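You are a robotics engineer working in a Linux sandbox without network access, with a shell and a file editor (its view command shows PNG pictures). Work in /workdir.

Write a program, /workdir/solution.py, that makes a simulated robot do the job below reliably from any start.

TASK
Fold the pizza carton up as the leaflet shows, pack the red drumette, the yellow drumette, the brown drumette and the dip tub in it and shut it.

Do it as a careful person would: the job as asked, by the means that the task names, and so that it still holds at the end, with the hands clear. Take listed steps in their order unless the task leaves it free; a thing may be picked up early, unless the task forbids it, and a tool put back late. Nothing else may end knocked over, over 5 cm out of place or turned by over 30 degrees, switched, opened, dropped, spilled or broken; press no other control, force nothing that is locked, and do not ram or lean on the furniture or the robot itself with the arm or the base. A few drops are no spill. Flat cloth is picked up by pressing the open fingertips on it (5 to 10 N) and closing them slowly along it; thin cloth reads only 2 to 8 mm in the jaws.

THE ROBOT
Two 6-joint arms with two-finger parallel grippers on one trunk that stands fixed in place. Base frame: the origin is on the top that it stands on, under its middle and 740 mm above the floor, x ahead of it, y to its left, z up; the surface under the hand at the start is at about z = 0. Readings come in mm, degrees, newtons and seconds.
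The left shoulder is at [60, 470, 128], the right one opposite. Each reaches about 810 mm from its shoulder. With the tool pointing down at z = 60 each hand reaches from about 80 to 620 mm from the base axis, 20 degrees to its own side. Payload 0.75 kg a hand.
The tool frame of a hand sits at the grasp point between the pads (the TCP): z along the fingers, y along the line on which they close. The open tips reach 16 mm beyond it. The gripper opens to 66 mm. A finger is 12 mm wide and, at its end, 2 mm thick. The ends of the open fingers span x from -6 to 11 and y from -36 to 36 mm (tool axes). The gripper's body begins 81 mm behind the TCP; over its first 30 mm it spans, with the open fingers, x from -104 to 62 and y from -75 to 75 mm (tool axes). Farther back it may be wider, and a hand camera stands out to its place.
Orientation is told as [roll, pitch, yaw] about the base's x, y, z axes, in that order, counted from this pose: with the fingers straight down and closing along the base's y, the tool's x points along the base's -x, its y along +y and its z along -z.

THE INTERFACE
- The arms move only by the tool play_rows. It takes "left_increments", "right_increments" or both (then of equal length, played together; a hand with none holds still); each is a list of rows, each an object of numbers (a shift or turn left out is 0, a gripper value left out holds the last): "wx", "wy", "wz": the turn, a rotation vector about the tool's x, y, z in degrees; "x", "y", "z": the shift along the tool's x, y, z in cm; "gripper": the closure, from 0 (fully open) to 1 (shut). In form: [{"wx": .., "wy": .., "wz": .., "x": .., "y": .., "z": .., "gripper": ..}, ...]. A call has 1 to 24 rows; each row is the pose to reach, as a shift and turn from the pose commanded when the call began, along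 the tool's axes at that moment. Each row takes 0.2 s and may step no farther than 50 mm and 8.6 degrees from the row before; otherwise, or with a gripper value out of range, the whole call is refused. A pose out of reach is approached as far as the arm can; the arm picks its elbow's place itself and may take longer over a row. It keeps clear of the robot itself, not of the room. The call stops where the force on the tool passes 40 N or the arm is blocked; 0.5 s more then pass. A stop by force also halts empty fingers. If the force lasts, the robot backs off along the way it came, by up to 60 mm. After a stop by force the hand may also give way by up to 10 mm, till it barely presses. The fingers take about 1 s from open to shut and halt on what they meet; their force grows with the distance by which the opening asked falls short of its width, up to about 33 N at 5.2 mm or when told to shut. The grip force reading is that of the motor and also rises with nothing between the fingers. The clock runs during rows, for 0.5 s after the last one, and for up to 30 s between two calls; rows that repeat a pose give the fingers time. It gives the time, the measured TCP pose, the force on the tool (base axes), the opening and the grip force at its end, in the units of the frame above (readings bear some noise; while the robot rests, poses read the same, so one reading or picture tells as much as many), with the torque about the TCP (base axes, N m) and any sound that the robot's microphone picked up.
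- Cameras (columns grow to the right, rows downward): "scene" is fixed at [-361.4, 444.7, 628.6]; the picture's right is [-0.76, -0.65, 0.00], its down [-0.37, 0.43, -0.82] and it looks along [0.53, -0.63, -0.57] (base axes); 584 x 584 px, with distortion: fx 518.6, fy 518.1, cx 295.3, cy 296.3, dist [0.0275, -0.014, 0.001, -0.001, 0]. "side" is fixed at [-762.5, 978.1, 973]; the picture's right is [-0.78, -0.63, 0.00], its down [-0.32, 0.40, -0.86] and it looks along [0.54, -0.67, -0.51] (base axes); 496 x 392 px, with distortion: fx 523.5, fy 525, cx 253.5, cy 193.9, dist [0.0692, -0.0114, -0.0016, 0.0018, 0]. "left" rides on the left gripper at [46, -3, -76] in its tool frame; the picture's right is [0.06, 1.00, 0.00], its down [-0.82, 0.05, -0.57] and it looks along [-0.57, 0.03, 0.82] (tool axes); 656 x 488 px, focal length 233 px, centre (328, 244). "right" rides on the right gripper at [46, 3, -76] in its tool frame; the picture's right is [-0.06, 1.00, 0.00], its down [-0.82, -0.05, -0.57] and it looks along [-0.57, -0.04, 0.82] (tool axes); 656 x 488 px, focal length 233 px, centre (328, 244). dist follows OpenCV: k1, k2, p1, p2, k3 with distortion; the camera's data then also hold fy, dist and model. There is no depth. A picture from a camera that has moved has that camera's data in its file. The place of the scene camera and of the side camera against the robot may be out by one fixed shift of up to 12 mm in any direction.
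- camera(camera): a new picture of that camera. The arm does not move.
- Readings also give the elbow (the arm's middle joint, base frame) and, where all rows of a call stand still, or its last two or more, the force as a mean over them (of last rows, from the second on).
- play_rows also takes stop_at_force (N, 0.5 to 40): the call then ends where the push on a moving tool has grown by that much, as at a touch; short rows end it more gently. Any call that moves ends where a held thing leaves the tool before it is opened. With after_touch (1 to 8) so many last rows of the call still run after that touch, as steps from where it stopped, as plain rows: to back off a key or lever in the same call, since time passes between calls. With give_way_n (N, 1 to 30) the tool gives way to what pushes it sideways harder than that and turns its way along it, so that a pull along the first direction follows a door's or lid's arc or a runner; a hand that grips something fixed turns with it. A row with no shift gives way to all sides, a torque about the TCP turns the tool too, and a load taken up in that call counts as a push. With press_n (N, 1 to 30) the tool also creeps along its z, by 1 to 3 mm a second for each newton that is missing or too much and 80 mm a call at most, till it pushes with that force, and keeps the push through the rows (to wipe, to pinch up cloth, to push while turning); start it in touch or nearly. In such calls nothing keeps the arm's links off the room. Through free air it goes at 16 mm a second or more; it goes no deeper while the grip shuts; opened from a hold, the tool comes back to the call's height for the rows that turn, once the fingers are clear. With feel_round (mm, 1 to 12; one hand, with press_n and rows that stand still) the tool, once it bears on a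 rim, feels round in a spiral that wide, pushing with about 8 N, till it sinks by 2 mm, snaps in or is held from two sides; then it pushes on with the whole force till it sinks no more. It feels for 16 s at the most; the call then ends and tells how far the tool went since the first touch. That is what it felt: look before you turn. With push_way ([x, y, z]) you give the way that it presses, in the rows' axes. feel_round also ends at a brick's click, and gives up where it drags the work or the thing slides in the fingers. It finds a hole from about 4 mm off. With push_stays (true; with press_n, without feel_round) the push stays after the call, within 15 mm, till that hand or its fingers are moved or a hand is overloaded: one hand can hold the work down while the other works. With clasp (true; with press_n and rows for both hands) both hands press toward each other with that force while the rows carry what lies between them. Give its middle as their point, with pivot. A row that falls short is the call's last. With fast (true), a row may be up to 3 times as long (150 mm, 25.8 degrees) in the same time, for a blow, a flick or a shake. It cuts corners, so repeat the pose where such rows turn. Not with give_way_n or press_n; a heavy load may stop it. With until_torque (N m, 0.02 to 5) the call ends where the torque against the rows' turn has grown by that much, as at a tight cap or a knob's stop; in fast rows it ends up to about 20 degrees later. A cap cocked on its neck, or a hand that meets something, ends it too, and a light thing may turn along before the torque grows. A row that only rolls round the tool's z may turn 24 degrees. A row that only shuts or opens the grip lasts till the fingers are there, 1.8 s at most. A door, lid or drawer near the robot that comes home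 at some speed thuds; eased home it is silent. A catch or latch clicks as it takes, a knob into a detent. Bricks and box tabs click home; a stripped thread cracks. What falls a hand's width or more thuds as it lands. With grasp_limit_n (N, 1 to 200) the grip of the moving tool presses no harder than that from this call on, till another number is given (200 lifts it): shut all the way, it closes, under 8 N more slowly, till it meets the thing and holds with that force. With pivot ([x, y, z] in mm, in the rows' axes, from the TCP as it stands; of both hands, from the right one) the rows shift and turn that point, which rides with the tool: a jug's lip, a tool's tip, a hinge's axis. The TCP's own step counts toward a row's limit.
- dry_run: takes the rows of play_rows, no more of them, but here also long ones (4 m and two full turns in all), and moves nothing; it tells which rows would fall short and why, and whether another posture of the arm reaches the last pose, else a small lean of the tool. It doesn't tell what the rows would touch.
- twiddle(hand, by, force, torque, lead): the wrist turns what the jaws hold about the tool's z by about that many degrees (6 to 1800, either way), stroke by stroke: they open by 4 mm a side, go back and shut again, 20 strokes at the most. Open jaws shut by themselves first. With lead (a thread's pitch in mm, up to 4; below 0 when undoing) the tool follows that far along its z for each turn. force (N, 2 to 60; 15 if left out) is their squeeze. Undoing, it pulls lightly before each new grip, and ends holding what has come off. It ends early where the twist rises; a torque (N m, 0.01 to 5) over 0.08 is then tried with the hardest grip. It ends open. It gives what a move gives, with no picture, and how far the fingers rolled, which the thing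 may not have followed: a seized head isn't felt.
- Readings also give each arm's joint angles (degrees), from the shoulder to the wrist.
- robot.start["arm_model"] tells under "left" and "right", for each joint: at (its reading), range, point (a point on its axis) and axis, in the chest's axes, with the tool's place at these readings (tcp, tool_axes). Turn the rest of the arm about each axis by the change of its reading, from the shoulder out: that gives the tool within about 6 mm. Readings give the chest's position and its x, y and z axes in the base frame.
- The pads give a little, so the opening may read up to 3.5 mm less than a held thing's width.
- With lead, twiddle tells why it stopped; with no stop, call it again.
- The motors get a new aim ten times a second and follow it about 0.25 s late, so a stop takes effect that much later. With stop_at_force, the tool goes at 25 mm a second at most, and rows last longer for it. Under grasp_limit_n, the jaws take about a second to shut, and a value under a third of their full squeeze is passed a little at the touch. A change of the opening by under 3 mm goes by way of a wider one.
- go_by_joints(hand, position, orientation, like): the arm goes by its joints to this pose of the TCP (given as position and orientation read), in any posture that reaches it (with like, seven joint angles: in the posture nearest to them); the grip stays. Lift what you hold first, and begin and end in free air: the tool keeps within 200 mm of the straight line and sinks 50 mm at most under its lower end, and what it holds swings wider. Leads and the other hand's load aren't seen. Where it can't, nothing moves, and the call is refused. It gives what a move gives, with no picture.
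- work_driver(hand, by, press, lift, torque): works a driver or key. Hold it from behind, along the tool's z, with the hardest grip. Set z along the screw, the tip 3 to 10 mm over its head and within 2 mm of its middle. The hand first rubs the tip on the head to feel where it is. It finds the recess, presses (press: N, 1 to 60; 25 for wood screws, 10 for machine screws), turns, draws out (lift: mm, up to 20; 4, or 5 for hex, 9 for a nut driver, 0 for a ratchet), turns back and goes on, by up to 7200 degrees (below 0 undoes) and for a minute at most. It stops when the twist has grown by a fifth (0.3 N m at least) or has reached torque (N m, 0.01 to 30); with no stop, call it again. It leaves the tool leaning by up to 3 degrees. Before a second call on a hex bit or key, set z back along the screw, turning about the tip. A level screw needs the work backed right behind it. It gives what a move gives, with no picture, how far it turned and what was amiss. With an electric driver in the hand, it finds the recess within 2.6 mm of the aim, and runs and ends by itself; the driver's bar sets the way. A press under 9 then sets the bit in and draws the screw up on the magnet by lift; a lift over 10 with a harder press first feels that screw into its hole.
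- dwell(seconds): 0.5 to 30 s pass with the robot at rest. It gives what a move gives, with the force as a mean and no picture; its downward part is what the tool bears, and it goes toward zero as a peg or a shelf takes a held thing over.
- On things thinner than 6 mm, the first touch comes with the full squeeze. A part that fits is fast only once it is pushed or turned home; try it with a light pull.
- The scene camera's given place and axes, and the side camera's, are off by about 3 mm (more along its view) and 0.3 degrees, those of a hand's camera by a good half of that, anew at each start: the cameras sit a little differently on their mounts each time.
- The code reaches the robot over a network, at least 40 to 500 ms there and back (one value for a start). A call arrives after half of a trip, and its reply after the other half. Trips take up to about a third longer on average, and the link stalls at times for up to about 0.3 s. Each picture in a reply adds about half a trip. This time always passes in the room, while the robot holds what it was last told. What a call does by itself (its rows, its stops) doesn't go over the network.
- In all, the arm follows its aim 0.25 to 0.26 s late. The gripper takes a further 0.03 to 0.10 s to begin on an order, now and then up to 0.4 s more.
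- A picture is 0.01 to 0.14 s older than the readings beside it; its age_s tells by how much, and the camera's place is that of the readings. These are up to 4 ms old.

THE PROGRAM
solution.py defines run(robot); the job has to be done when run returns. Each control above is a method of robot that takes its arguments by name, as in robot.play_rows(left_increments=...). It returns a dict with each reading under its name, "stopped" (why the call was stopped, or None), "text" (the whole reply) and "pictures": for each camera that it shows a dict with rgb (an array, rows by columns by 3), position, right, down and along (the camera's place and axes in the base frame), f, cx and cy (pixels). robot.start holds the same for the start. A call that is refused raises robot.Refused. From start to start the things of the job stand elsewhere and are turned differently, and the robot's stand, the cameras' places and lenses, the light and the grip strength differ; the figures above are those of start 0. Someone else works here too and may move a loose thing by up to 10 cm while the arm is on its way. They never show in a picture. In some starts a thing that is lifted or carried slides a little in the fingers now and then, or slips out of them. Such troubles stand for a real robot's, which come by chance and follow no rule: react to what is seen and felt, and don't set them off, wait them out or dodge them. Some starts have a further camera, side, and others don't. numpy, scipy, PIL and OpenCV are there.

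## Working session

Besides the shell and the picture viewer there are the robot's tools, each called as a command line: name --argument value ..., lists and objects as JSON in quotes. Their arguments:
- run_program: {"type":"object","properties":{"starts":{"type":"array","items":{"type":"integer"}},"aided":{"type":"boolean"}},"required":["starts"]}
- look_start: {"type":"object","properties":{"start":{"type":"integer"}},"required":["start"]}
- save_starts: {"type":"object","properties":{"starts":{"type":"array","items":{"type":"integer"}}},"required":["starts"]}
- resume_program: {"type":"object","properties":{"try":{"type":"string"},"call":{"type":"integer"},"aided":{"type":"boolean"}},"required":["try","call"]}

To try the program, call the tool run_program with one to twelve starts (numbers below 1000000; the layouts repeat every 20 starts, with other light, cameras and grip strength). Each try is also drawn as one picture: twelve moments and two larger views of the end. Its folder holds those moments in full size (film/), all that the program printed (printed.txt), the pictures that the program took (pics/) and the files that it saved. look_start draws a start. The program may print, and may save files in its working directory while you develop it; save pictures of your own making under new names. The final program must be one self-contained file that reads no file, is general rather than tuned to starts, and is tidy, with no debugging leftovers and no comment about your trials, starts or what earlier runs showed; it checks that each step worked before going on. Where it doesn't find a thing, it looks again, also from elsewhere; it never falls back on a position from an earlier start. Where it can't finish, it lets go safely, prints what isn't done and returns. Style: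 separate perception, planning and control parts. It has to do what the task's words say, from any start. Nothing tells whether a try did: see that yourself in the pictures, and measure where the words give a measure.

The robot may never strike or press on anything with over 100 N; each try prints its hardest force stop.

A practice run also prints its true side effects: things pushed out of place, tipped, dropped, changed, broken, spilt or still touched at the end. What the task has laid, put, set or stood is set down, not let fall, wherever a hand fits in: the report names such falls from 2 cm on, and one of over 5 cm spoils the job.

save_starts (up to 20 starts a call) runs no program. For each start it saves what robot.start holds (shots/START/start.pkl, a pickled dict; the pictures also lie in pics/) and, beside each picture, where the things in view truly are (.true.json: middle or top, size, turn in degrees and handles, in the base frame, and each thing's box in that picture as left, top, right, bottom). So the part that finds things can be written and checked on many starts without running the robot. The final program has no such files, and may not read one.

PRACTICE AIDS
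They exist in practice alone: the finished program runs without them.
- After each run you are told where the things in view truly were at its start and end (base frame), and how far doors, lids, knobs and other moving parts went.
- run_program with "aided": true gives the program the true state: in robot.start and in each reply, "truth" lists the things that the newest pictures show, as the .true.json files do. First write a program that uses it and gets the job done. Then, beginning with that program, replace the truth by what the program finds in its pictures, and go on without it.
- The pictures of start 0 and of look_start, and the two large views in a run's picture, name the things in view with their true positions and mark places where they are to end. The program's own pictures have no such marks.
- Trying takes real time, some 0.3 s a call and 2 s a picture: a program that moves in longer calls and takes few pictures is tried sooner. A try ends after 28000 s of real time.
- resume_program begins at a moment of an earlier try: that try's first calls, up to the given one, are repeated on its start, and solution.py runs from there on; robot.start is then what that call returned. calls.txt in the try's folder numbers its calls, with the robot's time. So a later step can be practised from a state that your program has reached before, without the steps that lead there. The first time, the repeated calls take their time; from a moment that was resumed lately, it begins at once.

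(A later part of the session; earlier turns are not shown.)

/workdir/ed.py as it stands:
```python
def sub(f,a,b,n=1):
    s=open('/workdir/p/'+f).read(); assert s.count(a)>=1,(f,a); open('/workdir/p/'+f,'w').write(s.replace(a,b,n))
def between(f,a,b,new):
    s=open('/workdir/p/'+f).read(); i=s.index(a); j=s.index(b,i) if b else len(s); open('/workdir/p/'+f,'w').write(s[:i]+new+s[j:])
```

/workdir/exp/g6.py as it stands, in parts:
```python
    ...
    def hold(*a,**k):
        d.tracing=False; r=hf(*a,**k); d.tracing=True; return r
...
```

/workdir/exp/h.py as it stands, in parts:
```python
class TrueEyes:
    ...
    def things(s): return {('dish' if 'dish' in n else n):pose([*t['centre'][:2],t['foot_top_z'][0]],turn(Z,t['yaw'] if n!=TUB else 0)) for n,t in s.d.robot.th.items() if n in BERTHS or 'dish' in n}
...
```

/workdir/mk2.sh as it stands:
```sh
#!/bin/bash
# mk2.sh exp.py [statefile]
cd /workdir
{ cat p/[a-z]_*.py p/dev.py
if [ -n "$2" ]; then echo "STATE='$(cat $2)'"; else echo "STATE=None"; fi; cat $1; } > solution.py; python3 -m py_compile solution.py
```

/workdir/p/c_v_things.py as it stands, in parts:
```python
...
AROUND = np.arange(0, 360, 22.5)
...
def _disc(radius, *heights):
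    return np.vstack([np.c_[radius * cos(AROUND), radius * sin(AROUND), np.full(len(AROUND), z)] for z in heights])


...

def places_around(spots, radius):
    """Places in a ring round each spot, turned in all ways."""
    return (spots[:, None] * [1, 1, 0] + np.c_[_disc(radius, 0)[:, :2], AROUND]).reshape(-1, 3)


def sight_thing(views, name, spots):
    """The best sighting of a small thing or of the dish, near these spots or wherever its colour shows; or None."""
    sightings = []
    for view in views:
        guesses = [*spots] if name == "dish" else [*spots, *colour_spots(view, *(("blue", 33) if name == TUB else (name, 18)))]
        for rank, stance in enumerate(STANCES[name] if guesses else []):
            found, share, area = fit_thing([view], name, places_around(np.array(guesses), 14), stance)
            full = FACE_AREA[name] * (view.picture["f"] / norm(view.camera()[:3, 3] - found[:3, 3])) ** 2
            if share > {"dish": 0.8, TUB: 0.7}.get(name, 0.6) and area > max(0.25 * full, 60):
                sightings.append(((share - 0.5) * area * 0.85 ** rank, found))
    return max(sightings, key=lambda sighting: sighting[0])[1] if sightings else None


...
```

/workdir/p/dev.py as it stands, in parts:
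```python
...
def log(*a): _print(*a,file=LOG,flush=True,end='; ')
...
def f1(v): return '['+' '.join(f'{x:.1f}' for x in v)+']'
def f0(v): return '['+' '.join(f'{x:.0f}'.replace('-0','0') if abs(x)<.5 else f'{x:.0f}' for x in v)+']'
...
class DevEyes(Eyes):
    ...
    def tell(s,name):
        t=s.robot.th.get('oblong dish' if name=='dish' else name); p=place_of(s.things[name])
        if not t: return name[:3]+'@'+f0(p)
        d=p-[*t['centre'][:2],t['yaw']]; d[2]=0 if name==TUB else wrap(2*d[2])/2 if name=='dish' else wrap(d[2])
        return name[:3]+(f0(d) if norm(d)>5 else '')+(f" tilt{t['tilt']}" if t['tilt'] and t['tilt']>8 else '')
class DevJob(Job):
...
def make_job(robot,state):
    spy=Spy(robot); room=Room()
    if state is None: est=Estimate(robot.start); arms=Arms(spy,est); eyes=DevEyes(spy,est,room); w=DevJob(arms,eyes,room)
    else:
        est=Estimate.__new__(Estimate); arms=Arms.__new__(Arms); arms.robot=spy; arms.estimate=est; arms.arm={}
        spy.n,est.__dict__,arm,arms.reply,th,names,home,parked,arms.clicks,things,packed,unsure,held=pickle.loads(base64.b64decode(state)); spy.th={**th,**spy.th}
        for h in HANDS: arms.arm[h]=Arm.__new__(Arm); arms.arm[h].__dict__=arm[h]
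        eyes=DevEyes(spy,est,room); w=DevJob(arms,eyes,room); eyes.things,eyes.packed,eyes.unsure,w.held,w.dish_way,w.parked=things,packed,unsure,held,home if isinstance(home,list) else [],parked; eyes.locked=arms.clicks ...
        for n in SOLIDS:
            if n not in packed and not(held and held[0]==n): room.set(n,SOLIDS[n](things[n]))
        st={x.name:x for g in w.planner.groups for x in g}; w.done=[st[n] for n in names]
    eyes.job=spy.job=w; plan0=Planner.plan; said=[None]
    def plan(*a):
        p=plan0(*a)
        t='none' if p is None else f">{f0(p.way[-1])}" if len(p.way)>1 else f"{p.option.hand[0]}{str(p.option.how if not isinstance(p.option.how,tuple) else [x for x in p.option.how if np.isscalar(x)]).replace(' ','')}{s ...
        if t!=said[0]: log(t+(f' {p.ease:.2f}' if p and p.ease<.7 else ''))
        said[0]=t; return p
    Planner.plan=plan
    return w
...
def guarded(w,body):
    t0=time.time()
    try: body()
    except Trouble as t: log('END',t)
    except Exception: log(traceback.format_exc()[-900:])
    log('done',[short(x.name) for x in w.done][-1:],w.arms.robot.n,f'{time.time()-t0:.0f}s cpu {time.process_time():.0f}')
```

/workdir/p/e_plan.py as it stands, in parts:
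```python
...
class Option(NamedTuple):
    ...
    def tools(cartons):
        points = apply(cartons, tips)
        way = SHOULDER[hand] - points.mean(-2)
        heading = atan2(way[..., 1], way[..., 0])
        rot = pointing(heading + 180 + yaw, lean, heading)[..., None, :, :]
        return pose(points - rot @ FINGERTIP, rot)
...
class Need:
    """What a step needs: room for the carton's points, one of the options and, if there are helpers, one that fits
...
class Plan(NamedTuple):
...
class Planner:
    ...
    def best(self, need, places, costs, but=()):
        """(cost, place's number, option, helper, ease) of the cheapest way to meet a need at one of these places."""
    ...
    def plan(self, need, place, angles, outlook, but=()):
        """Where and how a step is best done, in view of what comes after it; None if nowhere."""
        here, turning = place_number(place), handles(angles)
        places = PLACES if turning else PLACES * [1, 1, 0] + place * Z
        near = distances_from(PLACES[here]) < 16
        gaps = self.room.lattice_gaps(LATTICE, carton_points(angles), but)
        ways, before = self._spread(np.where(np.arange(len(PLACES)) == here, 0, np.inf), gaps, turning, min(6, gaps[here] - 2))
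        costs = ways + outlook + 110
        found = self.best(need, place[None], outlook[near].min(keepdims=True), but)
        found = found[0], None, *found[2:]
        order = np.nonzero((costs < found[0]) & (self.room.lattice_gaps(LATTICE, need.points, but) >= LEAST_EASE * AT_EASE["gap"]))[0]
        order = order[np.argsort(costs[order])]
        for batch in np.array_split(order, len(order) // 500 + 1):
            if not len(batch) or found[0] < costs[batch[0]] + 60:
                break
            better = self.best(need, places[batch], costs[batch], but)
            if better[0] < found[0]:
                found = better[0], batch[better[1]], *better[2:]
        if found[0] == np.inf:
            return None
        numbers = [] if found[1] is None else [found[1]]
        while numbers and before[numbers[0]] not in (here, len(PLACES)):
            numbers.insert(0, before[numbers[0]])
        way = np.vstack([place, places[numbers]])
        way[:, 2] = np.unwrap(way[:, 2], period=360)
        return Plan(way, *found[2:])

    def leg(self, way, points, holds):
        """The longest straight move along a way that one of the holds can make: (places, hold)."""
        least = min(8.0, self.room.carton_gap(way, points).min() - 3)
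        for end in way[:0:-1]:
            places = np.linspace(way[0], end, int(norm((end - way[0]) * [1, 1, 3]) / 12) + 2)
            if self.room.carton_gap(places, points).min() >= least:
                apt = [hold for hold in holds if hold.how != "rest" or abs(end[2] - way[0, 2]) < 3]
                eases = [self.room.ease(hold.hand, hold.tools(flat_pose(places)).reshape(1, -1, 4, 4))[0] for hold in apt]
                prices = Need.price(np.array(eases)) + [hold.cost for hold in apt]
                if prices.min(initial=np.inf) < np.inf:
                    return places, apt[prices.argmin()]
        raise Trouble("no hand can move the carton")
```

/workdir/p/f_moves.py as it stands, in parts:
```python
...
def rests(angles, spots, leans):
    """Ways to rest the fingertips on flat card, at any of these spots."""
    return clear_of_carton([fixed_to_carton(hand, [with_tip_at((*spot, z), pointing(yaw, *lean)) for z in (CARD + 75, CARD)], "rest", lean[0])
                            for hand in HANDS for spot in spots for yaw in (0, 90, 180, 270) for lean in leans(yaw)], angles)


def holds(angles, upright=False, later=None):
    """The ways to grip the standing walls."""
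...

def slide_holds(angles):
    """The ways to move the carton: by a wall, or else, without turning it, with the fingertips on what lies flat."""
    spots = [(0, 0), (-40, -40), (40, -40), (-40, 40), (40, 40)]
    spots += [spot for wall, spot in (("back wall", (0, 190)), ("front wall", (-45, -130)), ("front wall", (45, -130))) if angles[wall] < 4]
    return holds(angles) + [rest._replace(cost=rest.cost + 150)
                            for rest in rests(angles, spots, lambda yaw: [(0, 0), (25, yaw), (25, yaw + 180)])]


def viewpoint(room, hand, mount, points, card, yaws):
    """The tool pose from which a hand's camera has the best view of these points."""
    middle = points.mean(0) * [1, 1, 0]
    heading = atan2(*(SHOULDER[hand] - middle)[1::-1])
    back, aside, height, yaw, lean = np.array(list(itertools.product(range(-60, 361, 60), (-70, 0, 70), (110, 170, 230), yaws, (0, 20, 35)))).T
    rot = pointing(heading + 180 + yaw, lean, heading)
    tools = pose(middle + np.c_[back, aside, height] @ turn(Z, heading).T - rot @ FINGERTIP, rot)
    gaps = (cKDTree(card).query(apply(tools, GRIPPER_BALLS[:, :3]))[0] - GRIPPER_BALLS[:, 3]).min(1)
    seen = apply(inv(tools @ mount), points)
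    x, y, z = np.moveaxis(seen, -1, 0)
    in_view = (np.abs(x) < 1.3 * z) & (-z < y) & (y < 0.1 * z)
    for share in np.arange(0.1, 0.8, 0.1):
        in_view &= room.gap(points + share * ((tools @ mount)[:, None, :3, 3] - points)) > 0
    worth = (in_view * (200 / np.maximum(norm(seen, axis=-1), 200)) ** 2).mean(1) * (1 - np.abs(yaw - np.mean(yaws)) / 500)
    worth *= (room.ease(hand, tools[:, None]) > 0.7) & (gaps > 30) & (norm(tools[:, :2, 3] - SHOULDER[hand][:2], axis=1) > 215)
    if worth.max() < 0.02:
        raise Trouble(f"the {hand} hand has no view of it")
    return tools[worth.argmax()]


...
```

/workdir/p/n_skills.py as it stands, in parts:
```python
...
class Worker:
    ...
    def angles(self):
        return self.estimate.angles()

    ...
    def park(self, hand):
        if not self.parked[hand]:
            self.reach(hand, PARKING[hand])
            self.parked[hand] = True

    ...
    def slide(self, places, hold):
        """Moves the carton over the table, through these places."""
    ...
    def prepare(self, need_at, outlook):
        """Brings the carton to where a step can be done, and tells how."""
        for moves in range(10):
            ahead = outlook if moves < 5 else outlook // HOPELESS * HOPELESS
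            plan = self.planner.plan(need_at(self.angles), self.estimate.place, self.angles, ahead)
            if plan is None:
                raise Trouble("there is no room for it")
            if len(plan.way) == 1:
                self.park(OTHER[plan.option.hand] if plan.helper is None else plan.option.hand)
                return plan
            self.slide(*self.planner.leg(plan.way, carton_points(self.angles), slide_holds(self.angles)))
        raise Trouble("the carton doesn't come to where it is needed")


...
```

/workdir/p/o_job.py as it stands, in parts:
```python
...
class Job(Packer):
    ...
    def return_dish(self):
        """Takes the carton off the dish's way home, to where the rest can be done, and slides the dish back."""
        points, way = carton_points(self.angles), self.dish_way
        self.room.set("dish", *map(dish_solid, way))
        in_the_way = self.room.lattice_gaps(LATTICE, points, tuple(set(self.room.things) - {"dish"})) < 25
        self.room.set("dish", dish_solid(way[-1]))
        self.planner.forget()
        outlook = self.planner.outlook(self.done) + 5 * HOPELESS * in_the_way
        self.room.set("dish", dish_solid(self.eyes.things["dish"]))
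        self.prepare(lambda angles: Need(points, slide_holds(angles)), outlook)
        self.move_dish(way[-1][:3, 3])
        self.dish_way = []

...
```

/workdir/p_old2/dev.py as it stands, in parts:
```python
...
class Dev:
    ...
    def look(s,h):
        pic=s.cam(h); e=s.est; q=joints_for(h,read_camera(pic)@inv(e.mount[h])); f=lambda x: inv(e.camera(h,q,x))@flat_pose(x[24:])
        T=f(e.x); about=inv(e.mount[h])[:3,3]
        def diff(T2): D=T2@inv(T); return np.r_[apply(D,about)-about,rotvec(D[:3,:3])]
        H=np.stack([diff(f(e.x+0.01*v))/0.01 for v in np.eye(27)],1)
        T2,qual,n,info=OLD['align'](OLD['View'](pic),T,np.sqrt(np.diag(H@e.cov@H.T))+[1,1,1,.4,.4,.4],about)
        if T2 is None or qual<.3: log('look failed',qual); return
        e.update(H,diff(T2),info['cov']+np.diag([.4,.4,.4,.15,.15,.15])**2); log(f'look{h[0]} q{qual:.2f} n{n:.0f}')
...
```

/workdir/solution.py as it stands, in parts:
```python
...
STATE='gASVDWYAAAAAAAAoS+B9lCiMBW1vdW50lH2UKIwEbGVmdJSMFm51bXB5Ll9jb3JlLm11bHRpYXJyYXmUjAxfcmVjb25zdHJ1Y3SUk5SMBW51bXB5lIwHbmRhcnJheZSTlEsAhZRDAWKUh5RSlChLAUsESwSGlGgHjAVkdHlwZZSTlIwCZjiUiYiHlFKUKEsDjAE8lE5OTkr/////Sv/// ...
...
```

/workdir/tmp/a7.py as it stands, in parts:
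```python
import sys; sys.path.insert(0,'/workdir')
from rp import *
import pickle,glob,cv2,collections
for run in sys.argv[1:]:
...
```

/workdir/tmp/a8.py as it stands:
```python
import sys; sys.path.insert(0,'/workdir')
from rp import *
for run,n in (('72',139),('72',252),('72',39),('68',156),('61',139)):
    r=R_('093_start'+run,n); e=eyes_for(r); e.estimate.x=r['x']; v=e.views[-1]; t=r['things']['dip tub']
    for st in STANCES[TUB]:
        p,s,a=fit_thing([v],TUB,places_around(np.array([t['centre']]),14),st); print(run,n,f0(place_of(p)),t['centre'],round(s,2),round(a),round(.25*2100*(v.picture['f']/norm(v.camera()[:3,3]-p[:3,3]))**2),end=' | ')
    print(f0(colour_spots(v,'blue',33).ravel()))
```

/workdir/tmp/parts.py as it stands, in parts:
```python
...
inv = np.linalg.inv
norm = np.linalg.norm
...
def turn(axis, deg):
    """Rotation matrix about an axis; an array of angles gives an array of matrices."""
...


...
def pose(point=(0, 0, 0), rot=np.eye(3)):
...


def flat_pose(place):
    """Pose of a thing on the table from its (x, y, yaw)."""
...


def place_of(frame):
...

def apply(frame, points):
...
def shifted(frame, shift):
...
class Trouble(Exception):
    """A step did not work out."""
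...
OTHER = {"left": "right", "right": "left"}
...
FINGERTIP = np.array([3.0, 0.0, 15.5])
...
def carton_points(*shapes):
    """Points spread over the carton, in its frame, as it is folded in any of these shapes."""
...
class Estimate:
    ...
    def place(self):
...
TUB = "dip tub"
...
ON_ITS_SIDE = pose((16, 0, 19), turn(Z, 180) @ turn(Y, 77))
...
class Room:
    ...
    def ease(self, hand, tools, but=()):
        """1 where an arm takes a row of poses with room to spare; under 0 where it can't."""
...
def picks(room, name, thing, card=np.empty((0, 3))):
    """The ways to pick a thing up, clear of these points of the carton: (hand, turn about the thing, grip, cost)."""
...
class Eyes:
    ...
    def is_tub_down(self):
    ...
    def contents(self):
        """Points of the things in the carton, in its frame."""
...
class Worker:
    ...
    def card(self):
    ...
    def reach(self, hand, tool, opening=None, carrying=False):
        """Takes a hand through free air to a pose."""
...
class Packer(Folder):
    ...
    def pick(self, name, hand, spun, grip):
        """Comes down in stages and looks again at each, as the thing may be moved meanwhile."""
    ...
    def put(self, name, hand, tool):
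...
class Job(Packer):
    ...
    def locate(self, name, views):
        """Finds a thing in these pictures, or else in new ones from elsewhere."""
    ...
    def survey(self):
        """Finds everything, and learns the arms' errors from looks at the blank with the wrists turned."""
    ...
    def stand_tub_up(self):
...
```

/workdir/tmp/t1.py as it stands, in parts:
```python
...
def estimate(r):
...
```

```bash
cd /workdir; python3 - <<'E'
from ed import *
between('f_moves.py',"def slide_holds","def viewpoint",'''def slide_holds(angles, contents):
    """The ways to move the open carton: by a wall, or else, without turning it, with the fingertips on what lies flat."""
    spots = [(0, 0), (-40, -40), (40, -40), (-40, 50), (40, 50)]
    spots += [spot for wall, spot in (("back wall", (0, 190)), ("front wall", (-45, -130)), ("front wall", (45, -130))) if angles[wall] < 4]
    found = holds(angles) + [rest._replace(cost=rest.cost + 150)
                             for rest in rests(angles, spots, lambda yaw: [(0, 0), (25, yaw), (25, yaw + 180)])]
    return [hold for hold in found if angles["back wall"] + angles["lid"] < 115
            and norm(contents[:, :2] - apply(hold.tools(pose())[1], FINGERTIP)[:2], axis=1).min(initial=99) > 14]


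''')
between('e_plan.py','        raise Trouble("no hand can move the carton")',None,'''        return None

    def plan_here(self, need, place):
        found = self.best(need, place[None], np.zeros(1))
        return Plan(place[None], *found[2:]) if found[0] < np.inf else None
''')
sub('e_plan.py','that one of the holds can make: (places, hold)."""','that one of the holds can make: (places, hold), or None."""')
between('n_skills.py',"            plan = self.planner.plan(need_at",'        raise Trouble("the carton doesn','''            need = need_at(self.angles)
            plan = self.planner.plan(need, self.estimate.place, self.angles, ahead)
            if plan and len(plan.way) > 1:
                leg = self.planner.leg(plan.way, carton_points(self.angles), slide_holds(self.angles, self.eyes.contents()))
                if leg:
                    self.slide(*leg)
                    continue
                plan = self.planner.plan_here(need, self.estimate.place)
            if plan is None:
                raise Trouble("there is no room for it")
            self.park(OTHER[plan.option.hand] if plan.helper is None else plan.option.hand)
            return plan
''')
sub('o_job.py',"Need(points, slide_holds(angles))","Need(points, slide_holds(angles, self.eyes.contents()))")
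sub('c_v_things.py','''def places_around(spots, radius):
    """Places in a ring round each spot, turned in all ways."""
    return (spots[:, None] * [1, 1, 0] + np.c_[_disc(radius, 0)[:, :2], AROUND]).reshape(-1, 3)''','''def places_around(spots, *radii):
    """Places in rings round each spot, turned in all ways."""
    return (spots[:, None] * [1, 1, 0] + np.vstack([np.c_[_disc(radius, 0)[:, :2], AROUND] for radius in radii])).reshape(-1, 3)''')
sub('c_v_things.py',"places_around(np.array(guesses), 14), stance)","places_around(np.array(guesses), *((-10, 2, 14, 26) if rank else [14])), stance)")
E
grep -n slide_holds *.py | head; export OMP_NUM_THREADS=1; python3 tmp/a7.py 093_start72 093_start61 093_start78; sed -i 's/places_around(np.array(\[t\[.centre.\]\]),14)/places_around(colour_spots(v,"blue",33),-10,2,14,26)/' tmp/a8.py; python3 tmp/a8.py | head -2
```

```text
sim.py:34:            p=P.plan(Need(pts,slide_holds(angles)),place,angles,ol); place=p.way[-1].copy(); out.append(f'home{f0(place)} {ol[place_number(place)]:.0f}')
sim.py:45:                try: pl,h=P.leg(p.way,pts,slide_holds(angles))
solution.py:1304:def slide_holds(angles):
solution.py:2049:            self.slide(*self.planner.leg(plan.way, carton_points(self.angles), slide_holds(self.angles)))
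solution.py:2512:        self.prepare(lambda angles: Need(points, slide_holds(angles)), outlook)
72 4s far: 7 10; farD: - - - 5/-152 4/-149 12/-152 8/-150 4/-136 11/-152 - - 12/-134 6/-147 14/-149 -; near: 21 19 18; scene: 24; sceneD: 22/-138 16/-135 15/-135 14/-136 13/-143 - 11/-144 10/-143 - - 7/-135;
61 3s far: - 8 - !56/111 8 !82/124; near: 1 2 2 1 1 1 3; scene: - - - -;
78 2s far: 14 10 9 - - - 3 !12/70 7; near: 9 9 7 6 7 6; scene: 5 - 5 4;
72 139 [412 -543 0] [425.0, -37.0, 23.0] 1.0 10 46 | 72 139 [429 -37 -135] [425.0, -37.0, 23.0] 0.78 154 57 | [410 -50 33 405 -513 33]
72 252 [416 -47 0] [425.0, -37.0, 23.0] 0.47 228 56 | 72 252 [431 -33 -143] [425.0, -37.0, 23.0] 0.83 163 57 | [409 -41 33]
```

```bash
cd /workdir; cat > exp/tub.py <<'E'
def run(robot):
    w=make_job(robot,STATE)
    def body():
        w.survey(); log(*[w.eyes.tell(n) for n in w.eyes.things],f1(w.estimate.x[[4,9,16,21]]))
        for k in range(2):
            tub=w.eyes.things[TUB]; best=None
            for yaw in np.random.default_rng(k).permutation(range(0,360,30)):
                lying=flat_pose([*tub[:2,3],yaw])@ON_ITS_SIDE
                for hand,_,grip,cost in picks(w.room,TUB,lying,w.card())[:1]:
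                    t=tub@pose(rot=turn(Z,yaw+180))@grip
                    if best is None and w.room.ease(hand,np.array([[shifted(t,72*Z),t]]),(TUB,))[0]>.5: best=hand,yaw+180,grip,lying@grip
            hand,spun,grip,tool=best; w.park(OTHER[hand]); w.pick(TUB,hand,spun,grip); w.reach(hand,shifted(tool,72*Z),carrying=True); w.put(TUB,hand,tool); w.park(hand)
            w.locate(TUB,w.eyes.look('scene')); log('DOWN?',w.eyes.is_tub_down()); w.stand_tub_up(); log('UP')
    guarded(w,body)
E
python3 - <<'E'
from ed import *
sub('dev.py',"p=place_of(s.things[name])\n","p=place_of(s.things[name]@pose(17*Z*(name==TUB)))\n")
sub('dev.py',"        return name[:3]+(f0(d)","        return name[:3]+'(lying)'*bool(s.things[name][2,2]<.9)+(f0(d)")
sub('dev.py',"=things,packed,unsure,","=things,packed if isinstance(packed,dict) else {n:inv(est.carton)@things[n] for n in packed},unsure,")
E
./mk2.sh exp/tub.py
```

```text
(no output)
```

run_program --starts '[72,75,64]' --aided true

```text
start 72: the program ran to its end; ended at 87 s after 29 calls; force stops 0; side effects: wing box left side is still touched; picture: runs/097_start72/film.png
truly, at the start (base frame, mm): pizza carton middle [93.0, -258.0, 2.0], turned 160.0 degrees; red drumette middle [281.0, 227.0, 18.0], turned -9.0 degrees; pizza carton inside top [92.0, -260.0, 3.0], turned 160.0 degrees; yellow drumette middle [276.0, 165.0, 19.0], turned 173.0 degrees; brown drumette middle [271.0, 104.0, 18.0], turned -1.0 degrees; dip tub middle [339.0, -183.0, 17.0], turned 67.0 degrees; oblong dish middle [276.0, 166.0, 6.0], turned -5.0 degrees; leaflet middle [505.0, -333.0, 133.0], turned -87.0 degrees; pizza carton left front ear middle [240.0, -192.0, 2.0], turned to -0.0 degrees (shut 90.0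, open 0.0); pizza carton left side middle [202.0, -298.0, 2.0], turned to 0.0 degrees (shut 90.0, open 0.0); pizza carton inner wall middle [149.0, -103.0, 2.0], turned to 0.0 degrees (shut 90.0, open 0.0); pizza carton wall top middle [140.0, -128.0, 2.0], turned to -0.0 degrees (shut 90.0, open 0.0); pizza carton front wall middle [131.0, -154.0, 2.0], turned to -0.0 degrees (shut 90.0, open 0.0); pizza carton left back ear middle [164.0, -401.0, 2.0], turned to 0.0 degrees (shut 90.0, open 0.0); pizza carton back wall middle [55.0, -362.0, 2.0], turned to -0.0 degrees (shut 90.0, open 0.0); pizza carton right front ear middle [23.0, -113.0, 2.0], turned to -0.0 degrees (shut 90.0, open 0.0)
truly, at the end (base frame, mm): pizza carton middle [94.0, -257.0, 2.0], turned 160.0 degrees; red drumette middle [281.0, 227.0, 18.0], turned -9.0 degrees; pizza carton inside top [94.0, -259.0, 3.0], turned 160.0 degrees; yellow drumette middle [276.0, 165.0, 19.0], turned 173.0 degrees; brown drumette middle [271.0, 104.0, 18.0], turned -1.0 degrees; dip tub middle [339.0, -183.0, 17.0], turned 67.0 degrees; pizza carton left front ear middle [241.0, -190.0, 2.0], turned to 0.2 degrees (shut 90.0, open 0.0); pizza carton left side middle [203.0, -296.0, 2.0], turned to -0.1 degrees (shut 90.0, open 0.0); pizza carton inner wall middle [150.0, -102.0, 2.0], turned to -0.0 degrees (shut 90.0, open 0.0); pizza carton wall top middle [141.0, -127.0, 2.0], turned to -0.0 degrees (shut 90.0, open 0.0); pizza carton front wall middle [131.0, -153.0, 2.0], turned to 0.0 degrees (shut 90.0, open 0.0); leaflet middle [505.0, -333.0, 133.0], turned -87.0 degrees; pizza carton left back ear middle [166.0, -400.0, 2.0], turned to 0.0 degrees (shut 90.0, open 0.0); oblong dish middle [276.0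, 166.0, 6.0], turned -5.0 degrees; pizza carton right front ear middle [23.0, -113.0, 2.0], turned to 0.0 degrees (shut 90.0, open 0.0); pizza carton back wall middle [57.0, -362.0, 2.0], turned to -0.1 degrees (shut 90.0, open 0.0)
truly, parts that move: pizza carton left front ear turns from 90 (shut) to 0 (open) degrees: -0 at the start, -0 to 0.2 on the way, 0.2 at the end; pizza carton left side turns from 90 (shut) to 0 (open) degrees: 0 at the start, -0.1 to 0 on the way, -0.1 at the end; pizza carton inner wall turns from 90 (shut) to 0 (open) degrees: 0 at the start, 0 to 0 on the way, -0 at the end; pizza carton wall top turns from 90 (shut) to 0 (open) degrees: -0 at the start, -0 to -0 on the way, -0 at the end; pizza carton front wall turns from 90 (shut) to 0 (open) degrees: -0 at the start, -0 to -0 on the way, 0 at the end; pizza carton left back ear turns from 90 (shut) to 0 (open) degrees: 0 at the start, 0 to 0 on the way, 0 at the end; pizza carton back wall turns from 90 (shut) to 0 (open) degrees: -0 at the start, -0.1 to -0 on the way, -0.1 at the end; pizza carton right front ear turns from 90 (shut) to 0 (open) degrees: -0 at the start, -0 to -0 on the way, 0 at the end

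start 75: the program ran to its end; ended at 60 s after 26 calls; force stops 0; side effects: wing box front is still touched; wing box roll is still touched; picture: runs/097_start75/film.png
truly, at the start (base frame, mm): pizza carton middle [120.0, -146.0, 2.0], turned 179.0 degrees; red drumette middle [356.0, 182.0, 18.0], turned -121.0 degrees; pizza carton inside top [120.0, -148.0, 3.0], turned 179.0 degrees; yellow drumette middle [301.0, 210.0, 19.0], turned 61.0 degrees; brown drumette middle [246.0, 237.0, 18.0], turned -113.0 degrees; dip tub middle [334.0, -21.0, 17.0], turned 69.0 degrees; oblong dish middle [301.0, 210.0, 6.0], turned -117.0 degrees; pizza carton left front ear middle [237.0, -35.0, 2.0], turned to -0.0 degrees (shut 90.0, open 0.0); pizza carton left side middle [235.0, -148.0, 2.0], turned to 0.0 degrees (shut 90.0, open 0.0); leaflet middle [372.0, -322.0, 133.0], turned -90.0 degrees; pizza carton left back ear middle [233.0, -258.0, 2.0], turned to 0.0 degrees (shut 90.0, open 0.0); pizza carton front wall middle [122.0, -35.0, 2.0], turned to -0.0 degrees (shut 90.0, open 0.0); pizza carton wall top middle [122.0, -8.0, 2.0], turned to -0.0 degrees (shut 90.0, open 0.0); pizza carton inner wall middle [122.0, 19.0, 2.0], turned to 0.0 degrees (shut 90.0, open 0.0); pizza carton back wall middle [118.0, -257.0, 2.0], turned to -0.0 degrees (shut 90.0, open 0.0); pizza carton left lid wing middle [221.0, -367.0, 2.0], turned to 0.0 degrees (shut 90.0, open 0.0)
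truly, at the end (base frame, mm): pizza carton middle [120.0, -146.0, 2.0], turned 179.0 degrees; red drumette middle [356.0, 182.0, 18.0], turned -121.0 degrees; pizza carton inside top [120.0, -147.0, 3.0], turned 179.0 degrees; yellow drumette middle [301.0, 210.0, 19.0], turned 61.0 degrees; brown drumette middle [246.0, 237.0, 18.0], turned -113.0 degrees; dip tub middle [334.0, -21.0, 17.0], turned 69.0 degrees; pizza carton left front ear middle [237.0, -35.0, 2.0], turned to 0.0 degrees (shut 90.0, open 0.0); pizza carton left side middle [235.0, -148.0, 2.0], turned to 0.0 degrees (shut 90.0, open 0.0); pizza carton wall top middle [122.0, -8.0, 1.0], turned to 0.1 degrees (shut 90.0, open 0.0); pizza carton front wall middle [122.0, -35.0, 2.0], turned to -0.1 degrees (shut 90.0, open 0.0); pizza carton inner wall middle [123.0, 19.0, 2.0], turned to 0.0 degrees (shut 90.0, open 0.0); oblong dish middle [301.0, 210.0, 6.0], turned -117.0 degrees; pizza carton left back ear middle [233.0, -258.0, 2.0], turned to -0.0 degrees (shut 90.0, open 0.0); leaflet middle [372.0, -322.0, 133.0], turned -90.0 degrees; pizza carton back wall middle [118.0, -257.0, 2.0], turned to -0.0 degrees (shut 90.0, open 0.0); pizza carton right front ear middle [6.0, -31.0, 2.0], turned to -0.0 degrees (shut 90.0, open 0.0)
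truly, parts that move: pizza carton left front ear turns from 90 (shut) to 0 (open) degrees: -0 at the start, -0 to -0 on the way, 0 at the end; pizza carton left side turns from 90 (shut) to 0 (open) degrees: 0 at the start, 0 to 0 on the way, 0 at the end; pizza carton left back ear turns from 90 (shut) to 0 (open) degrees: 0 at the start, 0 to 0 on the way, -0 at the end; pizza carton front wall turns from 90 (shut) to 0 (open) degrees: -0 at the start, -0.1 to -0 on the way, -0.1 at the end; pizza carton wall top turns from 90 (shut) to 0 (open) degrees: -0 at the start, -0 to 0.1 on the way, 0.1 at the end; pizza carton inner wall turns from 90 (shut) to 0 (open) degrees: 0 at the start, 0 to 0 on the way, 0 at the end; pizza carton back wall turns from 90 (shut) to 0 (open) degrees: -0 at the start, -0 to -0 on the way, -0 at the end; pizza carton left lid wing turns from 90 (shut) to 0 (open) degrees: 0 at the start, 0 to 0 on the way, 0 at the end

start 64: the program ran to its end; ended at 145 s after 54 calls; force stops 0; side effects: none; picture: runs/097_start64/film.png
truly, at the start (base frame, mm): pizza carton middle [124.0, -210.0, 2.0], turned 151.0 degrees; red drumette middle [113.0, 234.0, 18.0], turned -21.0 degrees; pizza carton inside top [123.0, -212.0, 3.0], turned 151.0 degrees; yellow drumette middle [95.0, 175.0, 19.0], turned 161.0 degrees; brown drumette middle [78.0, 116.0, 18.0], turned -13.0 degrees; dip tub middle [271.0, 67.0, 17.0], turned 92.0 degrees; leaflet middle [491.0, -135.0, 133.0], turned -103.0 degrees; pizza carton left front ear middle [280.0, -168.0, 2.0], turned to -0.0 degrees (shut 90.0, open 0.0); pizza carton left side middle [226.0, -266.0, 2.0], turned to 0.0 degrees (shut 90.0, open 0.0); pizza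 carton front wall middle [178.0, -113.0, 2.0], turned to -0.0 degrees (shut 90.0, open 0.0); pizza carton wall top middle [191.0, -89.0, 2.0], turned to -0.0 degrees (shut 90.0, open 0.0); pizza carton inner wall middle [204.0, -66.0, 2.0], turned to 0.0 degrees (shut 90.0, open 0.0); oblong dish middle [95.0, 175.0, 6.0], turned -17.0 degrees; pizza carton left back ear middle [172.0, -363.0, 2.0], turned to 0.0 degrees (shut 90.0, open 0.0); pizza carton right front ear middle [77.0, -56.0, 2.0], turned to -0.0 degrees (shut 90.0, open 0.0); pizza carton back wall middle [71.0, -307.0, 2.0], turned to -0.0 degrees (shut 90.0, open 0.0)
truly, at the end (base frame, mm): pizza carton middle [124.0, -210.0, 2.0], turned 151.0 degrees; red drumette middle [113.0, 234.0, 18.0], turned -21.0 degrees; pizza carton inside top [123.0, -212.0, 3.0], turned 151.0 degrees; yellow drumette middle [95.0, 175.0, 19.0], turned 161.0 degrees; brown drumette middle [78.0, 116.0, 18.0], turned -13.0 degrees; dip tub middle [400.0, 244.0, 17.0], turned 5.0 degrees; oblong dish middle [95.0, 175.0, 6.0], turned -17.0 degrees; pizza carton inner wall middle [204.0, -66.0, 2.0], turned to 0.0 degrees (shut 90.0, open 0.0); pizza carton wall top middle [191.0, -89.0, 2.0], turned to -0.0 degrees (shut 90.0, open 0.0); leaflet middle [491.0, -135.0, 133.0], turned -103.0 degrees; pizza carton left lid wing middle [111.0, -453.0, 2.0], turned to 0.0 degrees (shut 90.0, open 0.0); pizza carton front wall middle [178.0, -113.0, 2.0], turned to -0.0 degrees (shut 90.0, open 0.0); pizza carton left front ear middle [280.0, -168.0, 2.0], turned to -0.0 degrees (shut 90.0, open 0.0); pizza carton right front ear middle [77.0, -56.0, 2.0], turned to -0.0 degrees (shut 90.0, open 0.0); pizza carton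 left back ear middle [172.0, -363.0, 2.0], turned to 0.0 degrees (shut 90.0, open 0.0)
truly, parts that move: pizza carton left front ear turns from 90 (shut) to 0 (open) degrees: -0 at the start, -0 to -0 on the way, -0 at the end; pizza carton left side turns from 90 (shut) to 0 (open) degrees: 0 at the start, 0 to 0 on the way, 0 at the end; pizza carton front wall turns from 90 (shut) to 0 (open) degrees: -0 at the start, -0 to -0 on the way, -0 at the end; pizza carton wall top turns from 90 (shut) to 0 (open) degrees: -0 at the start, -0 to -0 on the way, -0 at the end; pizza carton inner wall turns from 90 (shut) to 0 (open) degrees: 0 at the start, 0 to 0 on the way, 0 at the end; pizza carton left back ear turns from 90 (shut) to 0 (open) degrees: 0 at the start, 0 to 0 on the way, 0 at the end; pizza carton right front ear turns from 90 (shut) to 0 (open) degrees: -0 at the start, -0 to -0 on the way, -0 at the end; pizza carton back wall turns from 90 (shut) to 0 (open) degrees: -0 at the start, -0 to -0 on the way, -0 at the end
```

```bash
cd /workdir; for d in runs/097*; do echo "== $d"; cat $d/log.txt; echo; done
```

```text
== runs/097_start64
lea[5 -1 0] dip[1 5 0] red yel[3 5 -4] bro[1 5 4] dis[12 51 4] [-1.8 -6.2 -0.2 -0.2]; 24 dip; 26 dip; 33 dip(lying) tilt77; DOWN? True; 37 dip(lying) tilt77; 39 dip(lying) tilt77; 46 dip; UP; 48 dip; 50 dip; END stopped in row 8 (left hand): the held thing left the tool; the commanded pose is now the measured one; done [] 54 119s cpu 28; 
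== runs/097_start72
11 err[-4 9 -1]; lea[3 -6 0] dip red[-2 -3 -6] yel[-1 -3 6] bro[-2 -3 -4] dis [3.3 10.7 -2.8 -9.2]; 26 dip; 28 dip; END stopped in row 5 (right hand): the force on the tool changed by as much as was asked; the commanded pose now lies on the row's line, as far along as the tool got; done [] 29 70s cpu 17; 
== runs/097_start75
lea[5 1 1] dip red[3 5 0] yel bro[5 1 8] dis [2.6 8.2 -0.1 -0.3]; 22 dip; 24 dip; END the dip tub isn't in the fingers; done [] 26 50s cpu 11; 
```

```bash
cd /workdir && ls && wc -c p/*.py && ls runs | tail -20 && cat exp/tub.py
```

```text
__pycache__
calib.py
coll.py
dv.py
ed.py
exp
fitev.py
last.sh
mk.sh
mk2.sh
mock.py
mont.py
off.py
ov.py
p
p_old1
p_old2
p_old3
pics
prof.py
rec.py
resid.py
rp.py
runs
shots
show.py
sim.py
solution.py
src
st.py
start0
t1.py
t7.py
t8.py
t9.py
tmp
tr.py
track.py
vw.py
  2695 p/a_geo.py
  9433 p/b_model.py
  4353 p/c_state.py
  3641 p/c_t_view.py
 14419 p/c_u_carton.py
  8828 p/c_v_things.py
  7674 p/d_room.py
  8060 p/dev.py
 12792 p/e_plan.py
 23397 p/f_moves.py
  7290 p/l_eyes.py
  8921 p/m_arms.py
 25093 p/n_skills.py
 10037 p/o_job.py
146633 total
092_start72
092_start75
092_start78
092_start79
093_start61
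093_start63
093_start64
093_start66
093_start68
093_start71
093_start72
093_start75
093_start78
093_start79
094_start75
095_start75
096_start75
097_start64
097_start72
097_start75
def run(robot):
    w=make_job(robot,STATE)
    def body():
        w.survey(); log(*[w.eyes.tell(n) for n in w.eyes.things],f1(w.estimate.x[[4,9,16,21]]))
        for k in range(2):
            tub=w.eyes.things[TUB]; best=None
            for yaw in np.random.default_rng(k).permutation(range(0,360,30)):
                lying=flat_pose([*tub[:2,3],yaw])@ON_ITS_SIDE
                for hand,_,grip,cost in picks(w.room,TUB,lying,w.card())[:1]:
                    t=tub@pose(rot=turn(Z,yaw+180))@grip
                    if best is None and w.room.ease(hand,np.array([[shifted(t,72*Z),t]]),(TUB,))[0]>.5: best=hand,yaw+180,grip,lying@grip
            hand,spun,grip,tool=best; w.park(OTHER[hand]); w.pick(TUB,hand,spun,grip); w.reach(hand,shifted(tool,72*Z),carrying=True); w.put(TUB,hand,tool); w.park(hand)
            w.locate(TUB,w.eyes.look('scene')); log('DOWN?',w.eyes.is_tub_down()); w.stand_tub_up(); log('UP')
    guarded(w,body)
```

```bash
cd /workdir && cat p/o_job.py
```

```text
# ======================================================================================
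# The job
# ======================================================================================

LOOKOUTS = [np.array([x, y, 0.0]) for y in (0, -220, 220, -440, 440) for x in (150, 380)]


class Job(Packer):
    """Takes the stages in turn, each till it is seen to be done."""

    def __init__(self, arms, eyes, room):
        super().__init__(arms, eyes, Planner(room, leaflet_stages(self.ways_to_pick, eyes.contents)))
        self.done = []
        self.mishaps = []  # the carton's places at which the present stage went wrong
        self.dish_way = []  # while the dish is to stand aside, its poses from there to its own place

    def ways_to_pick(self, name):
        thing = self.eyes.things[name]
        return picks(self.room, name, thing, self.card()) or picks(self.room, name, thing)

    def search(self, what, is_found, near=()):
        """Looks with the hands, first near these points and then all over the table."""
        for spot in [*near, *LOOKOUTS]:
            for hand in sorted(HANDS, key=lambda hand: norm(SHOULDER[hand] - spot)):
                if self.go_to_see(hand, spot + _disc(70, 0)) and is_found(hand):
                    return
        raise Trouble(f"the {what} is nowhere to be seen")

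    def locate(self, name, views):
        """Finds a thing in these pictures, or else in new ones from elsewhere."""
        if not self.eyes.find(name, views):
            near = [self.eyes.things[other][:3, 3] for other in (name, "dish") if other in self.eyes.things]
            self.search(name, lambda hand: self.eyes.find(name, self.eyes.look(hand, "scene")), near)

    def survey(self):
        """Finds everything, and learns the arms' errors from looks at the blank with the wrists turned."""
        eyes, things = self.eyes, ("leaflet", TUB, *DRUMETTES, "dish")
        views = eyes.views
        for name in things:
            eyes.find(name, views)
        if not eyes.find_blank([view for view in views if view.name != "side"]):
            self.search("carton", lambda hand: eyes.find_blank(eyes.look(hand, "scene")))
        views = [view for view in views if view.name in HANDS]
        for hand in reversed(HANDS):
            for yaw in (0, -70, 70):
                if self.go_to_see(hand, self.card(), (yaw - 25, yaw, yaw + 25)) and self.sees_carton(hand):
                    views += eyes.views
            self.park(hand)
        views += eyes.look("scene")
        for name in things:
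            self.locate(name, views)

    def sees_carton(self, *hands):
        try:
            self.eyes.check(*hands)
            return True
        except Trouble:
            return False

    def seen_angle(self, panel):
        """A panel's angle; if the last look left it in doubt, after a look from a better place."""
        for hand in sorted(HANDS, key=lambda hand: norm(SHOULDER[hand][:2] - self.estimate.place[:2])):
            points = apply(self.estimate.carton @ panel_frames(self.angles)[panel], np.pad(PANELS[panel]["outline"], ((0, 0), (0, 1))))
            if panel in self.eyes.unsure and self.go_to_see(hand, points):
                self.sees_carton(hand)
        return self.angles[panel]

    def method(self, name):
        """(skill, test of its success, most tries) for a stage."""
        def reaches(angle):
            return lambda: self.seen_angle(name) > angle

        if name in BERTHS:
            return self.pack, lambda: name in self.eyes.packed, 7
        if name.endswith("ear"):
            return self.fold_ear, reaches(82 if "back" in name else 58), 4
        if name == "lid":
            return self.shut, lambda: self.seen_angle("lid") + self.angles["back wall"] > 174, 6
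        if name == "tabs":
            return self.press_front, lambda: self.presses > 0 and self.arms.clicks > 1, 5
        return {"side": (self.raise_panel, reaches(57), 12), "wing": (self.raise_panel, reaches(86), 14),
                "flap": (self.raise_panel, reaches(37), 10), "front wall": (self.lift_front, reaches(25), 4),
                "inner wall": (self.roll_front, reaches(75), 6), "back wall": (self.raise_back, reaches(15), 4)
                }[name if "wall" in name else name.split()[-1]]

    def recover(self, touched):
        """Frees the hands and has a fresh look at the carton and at the panels and things that were handled."""
        touched = touched | {self.held[0]} if self.held else touched
        self.mishaps += [self.estimate.place] * touched.isdisjoint(BERTHS)
        self.put_back()
        self.free_hands()
        self.eyes.expect(self.estimate.place, 12, 5, {panel: angle for panel, angle in self.angles.items() if panel in touched})
        if not self.sees_carton(*(hand for hand in HANDS if not self.parked[hand])):
            self.search("carton", self.sees_carton, [self.estimate.carton[:3, 3]])
        for name in self.eyes.things.keys() & touched:
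            self.locate(name, self.eyes.views)

    def attempt(self, what, action, touched):
        """Tells if an action ran its course; recovers if it didn't."""
        for tries, step in enumerate([action] + [lambda: self.recover(touched)] * 3):
            try:
                step()
                return tries == 0
            except Trouble as trouble:
                print(f"{what}: {trouble}")
        raise Trouble(f"{what}: no way to go on")

    def persist(self, what, action, is_done, tries, touched):
        """Repeats an action till it is seen to have worked."""
        for _ in range(tries):
            if is_done():
                return
            self.attempt(what, action, touched)
        if not is_done():
            raise Trouble(f"{what}: no success in {tries} tries")

    def swept(self, stages=99):
        """Points over which the carton will pass in so many stages, and the dish on its way."""
        return np.vstack([self.planner.swept(self.done, self.estimate.place, stages),
                          *(apply(dish, dish_points())[:, :2] for dish in self.dish_way)])

    def keep_tub_clear(self):
        self.eyes.find(TUB, self.eyes.views)
        for _ in range(6):
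            if norm(self.swept(2) - self.eyes.things[TUB][:2, 3], axis=1).min() > 48:
                return
            if self.attempt("putting the tub aside", lambda: self.put_tub_aside(self.swept()), {TUB}):
                return

    def stand_tub_up(self):
        self.persist("standing the tub up", lambda: self.put_tub_aside(self.swept()), lambda: not self.eyes.is_tub_down(), 3, {TUB})

    def move_dish(self, goal):
        self.persist("moving the dish", lambda: self.drag_dish(goal), lambda: norm(self.eyes.things["dish"][:3, 3] - goal) < 20, 4,
                     {"dish", *DRUMETTES})

    def make_room(self):
        """Where the dish leaves too little room for the folding, it is slid aside for that time."""
        place, dish = self.estimate.place, self.eyes.things["dish"]
        if self.planner.cost([], place) > 1100:
            roomier = Planner(self.room, self.planner.groups, without_dish=True)
            shift = dish_shift(self.room, dish, self.card(), roomier.swept([], place))
            if shift is not None and roomier.cost([], place) < self.planner.cost([], place) - 400:
                self.planner, self.dish_way = roomier, list(pose(np.linspace(shift, 0, 8)) @ dish)
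                self.keep_tub_clear()
                self.move_dish(self.dish_way[0][:3, 3])
                self.planner = Planner(self.room, self.planner.groups)

    def return_dish(self):
        """Takes the carton off the dish's way home, to where the rest can be done, and slides the dish back."""
        points, way = carton_points(self.angles), self.dish_way
        self.room.set("dish", *map(dish_solid, way))
        in_the_way = self.room.lattice_gaps(LATTICE, points, tuple(set(self.room.things) - {"dish"})) < 25
        self.room.set("dish", dish_solid(way[-1]))
        self.planner.forget()
        outlook = self.planner.outlook(self.done) + 5 * HOPELESS * in_the_way
        self.room.set("dish", dish_solid(self.eyes.things["dish"]))
        self.prepare(lambda angles: Need(points, slide_holds(angles, self.eyes.contents())), outlook)
        self.move_dish(way[-1][:3, 3])
        self.dish_way = []

    def do_stage(self, stage):
        def action():
            self.stand_tub_up()
            shunned = sum(110 * (distances_from(place) < 45) for place in self.mishaps)
            skill(stage.name, self.prepare(stage.need, self.planner.outlook([*self.done, stage]) + shunned))

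        skill, is_done, tries = self.method(stage.name)
        self.mishaps = []
        self.persist(stage.name, action, is_done, tries, {stage.name, *stage.leaves})
        self.done.append(stage)

    def work(self):
        while self.planner.pending(self.done):
            if self.angles["back wall"] < 15:
                self.keep_tub_clear()
            else:
                self.persist("returning the dish", self.return_dish, lambda: not self.dish_way, 2, {"dish"})
            self.do_stage(self.planner.next_stage(self.done, self.estimate.place)[0])

    def withdraw(self):
        """Sets down what is held and takes both hands away."""
        for step in (self.put_back, self.free_hands, *(functools.partial(self.park, hand) for hand in HANDS)):
            try:
                step()
            except Trouble as trouble:
                print(f"withdrawing: {trouble}")

    def undone(self):
        return [stage.name for group in self.planner.groups for stage in group if stage not in self.done]


def run(robot):
    estimate, room = Estimate(robot.start), Room()
    job = Job(Arms(robot, estimate), Eyes(robot, estimate, room), room)
    try:
        job.survey()
        job.make_room()
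        job.work()
    except Trouble as trouble:
        print(f"Giving up. {trouble}")
    job.withdraw()
    print(f"Not done: {', '.join(job.undone())}." if job.undone() else "The carton is folded, packed and shut.")
```

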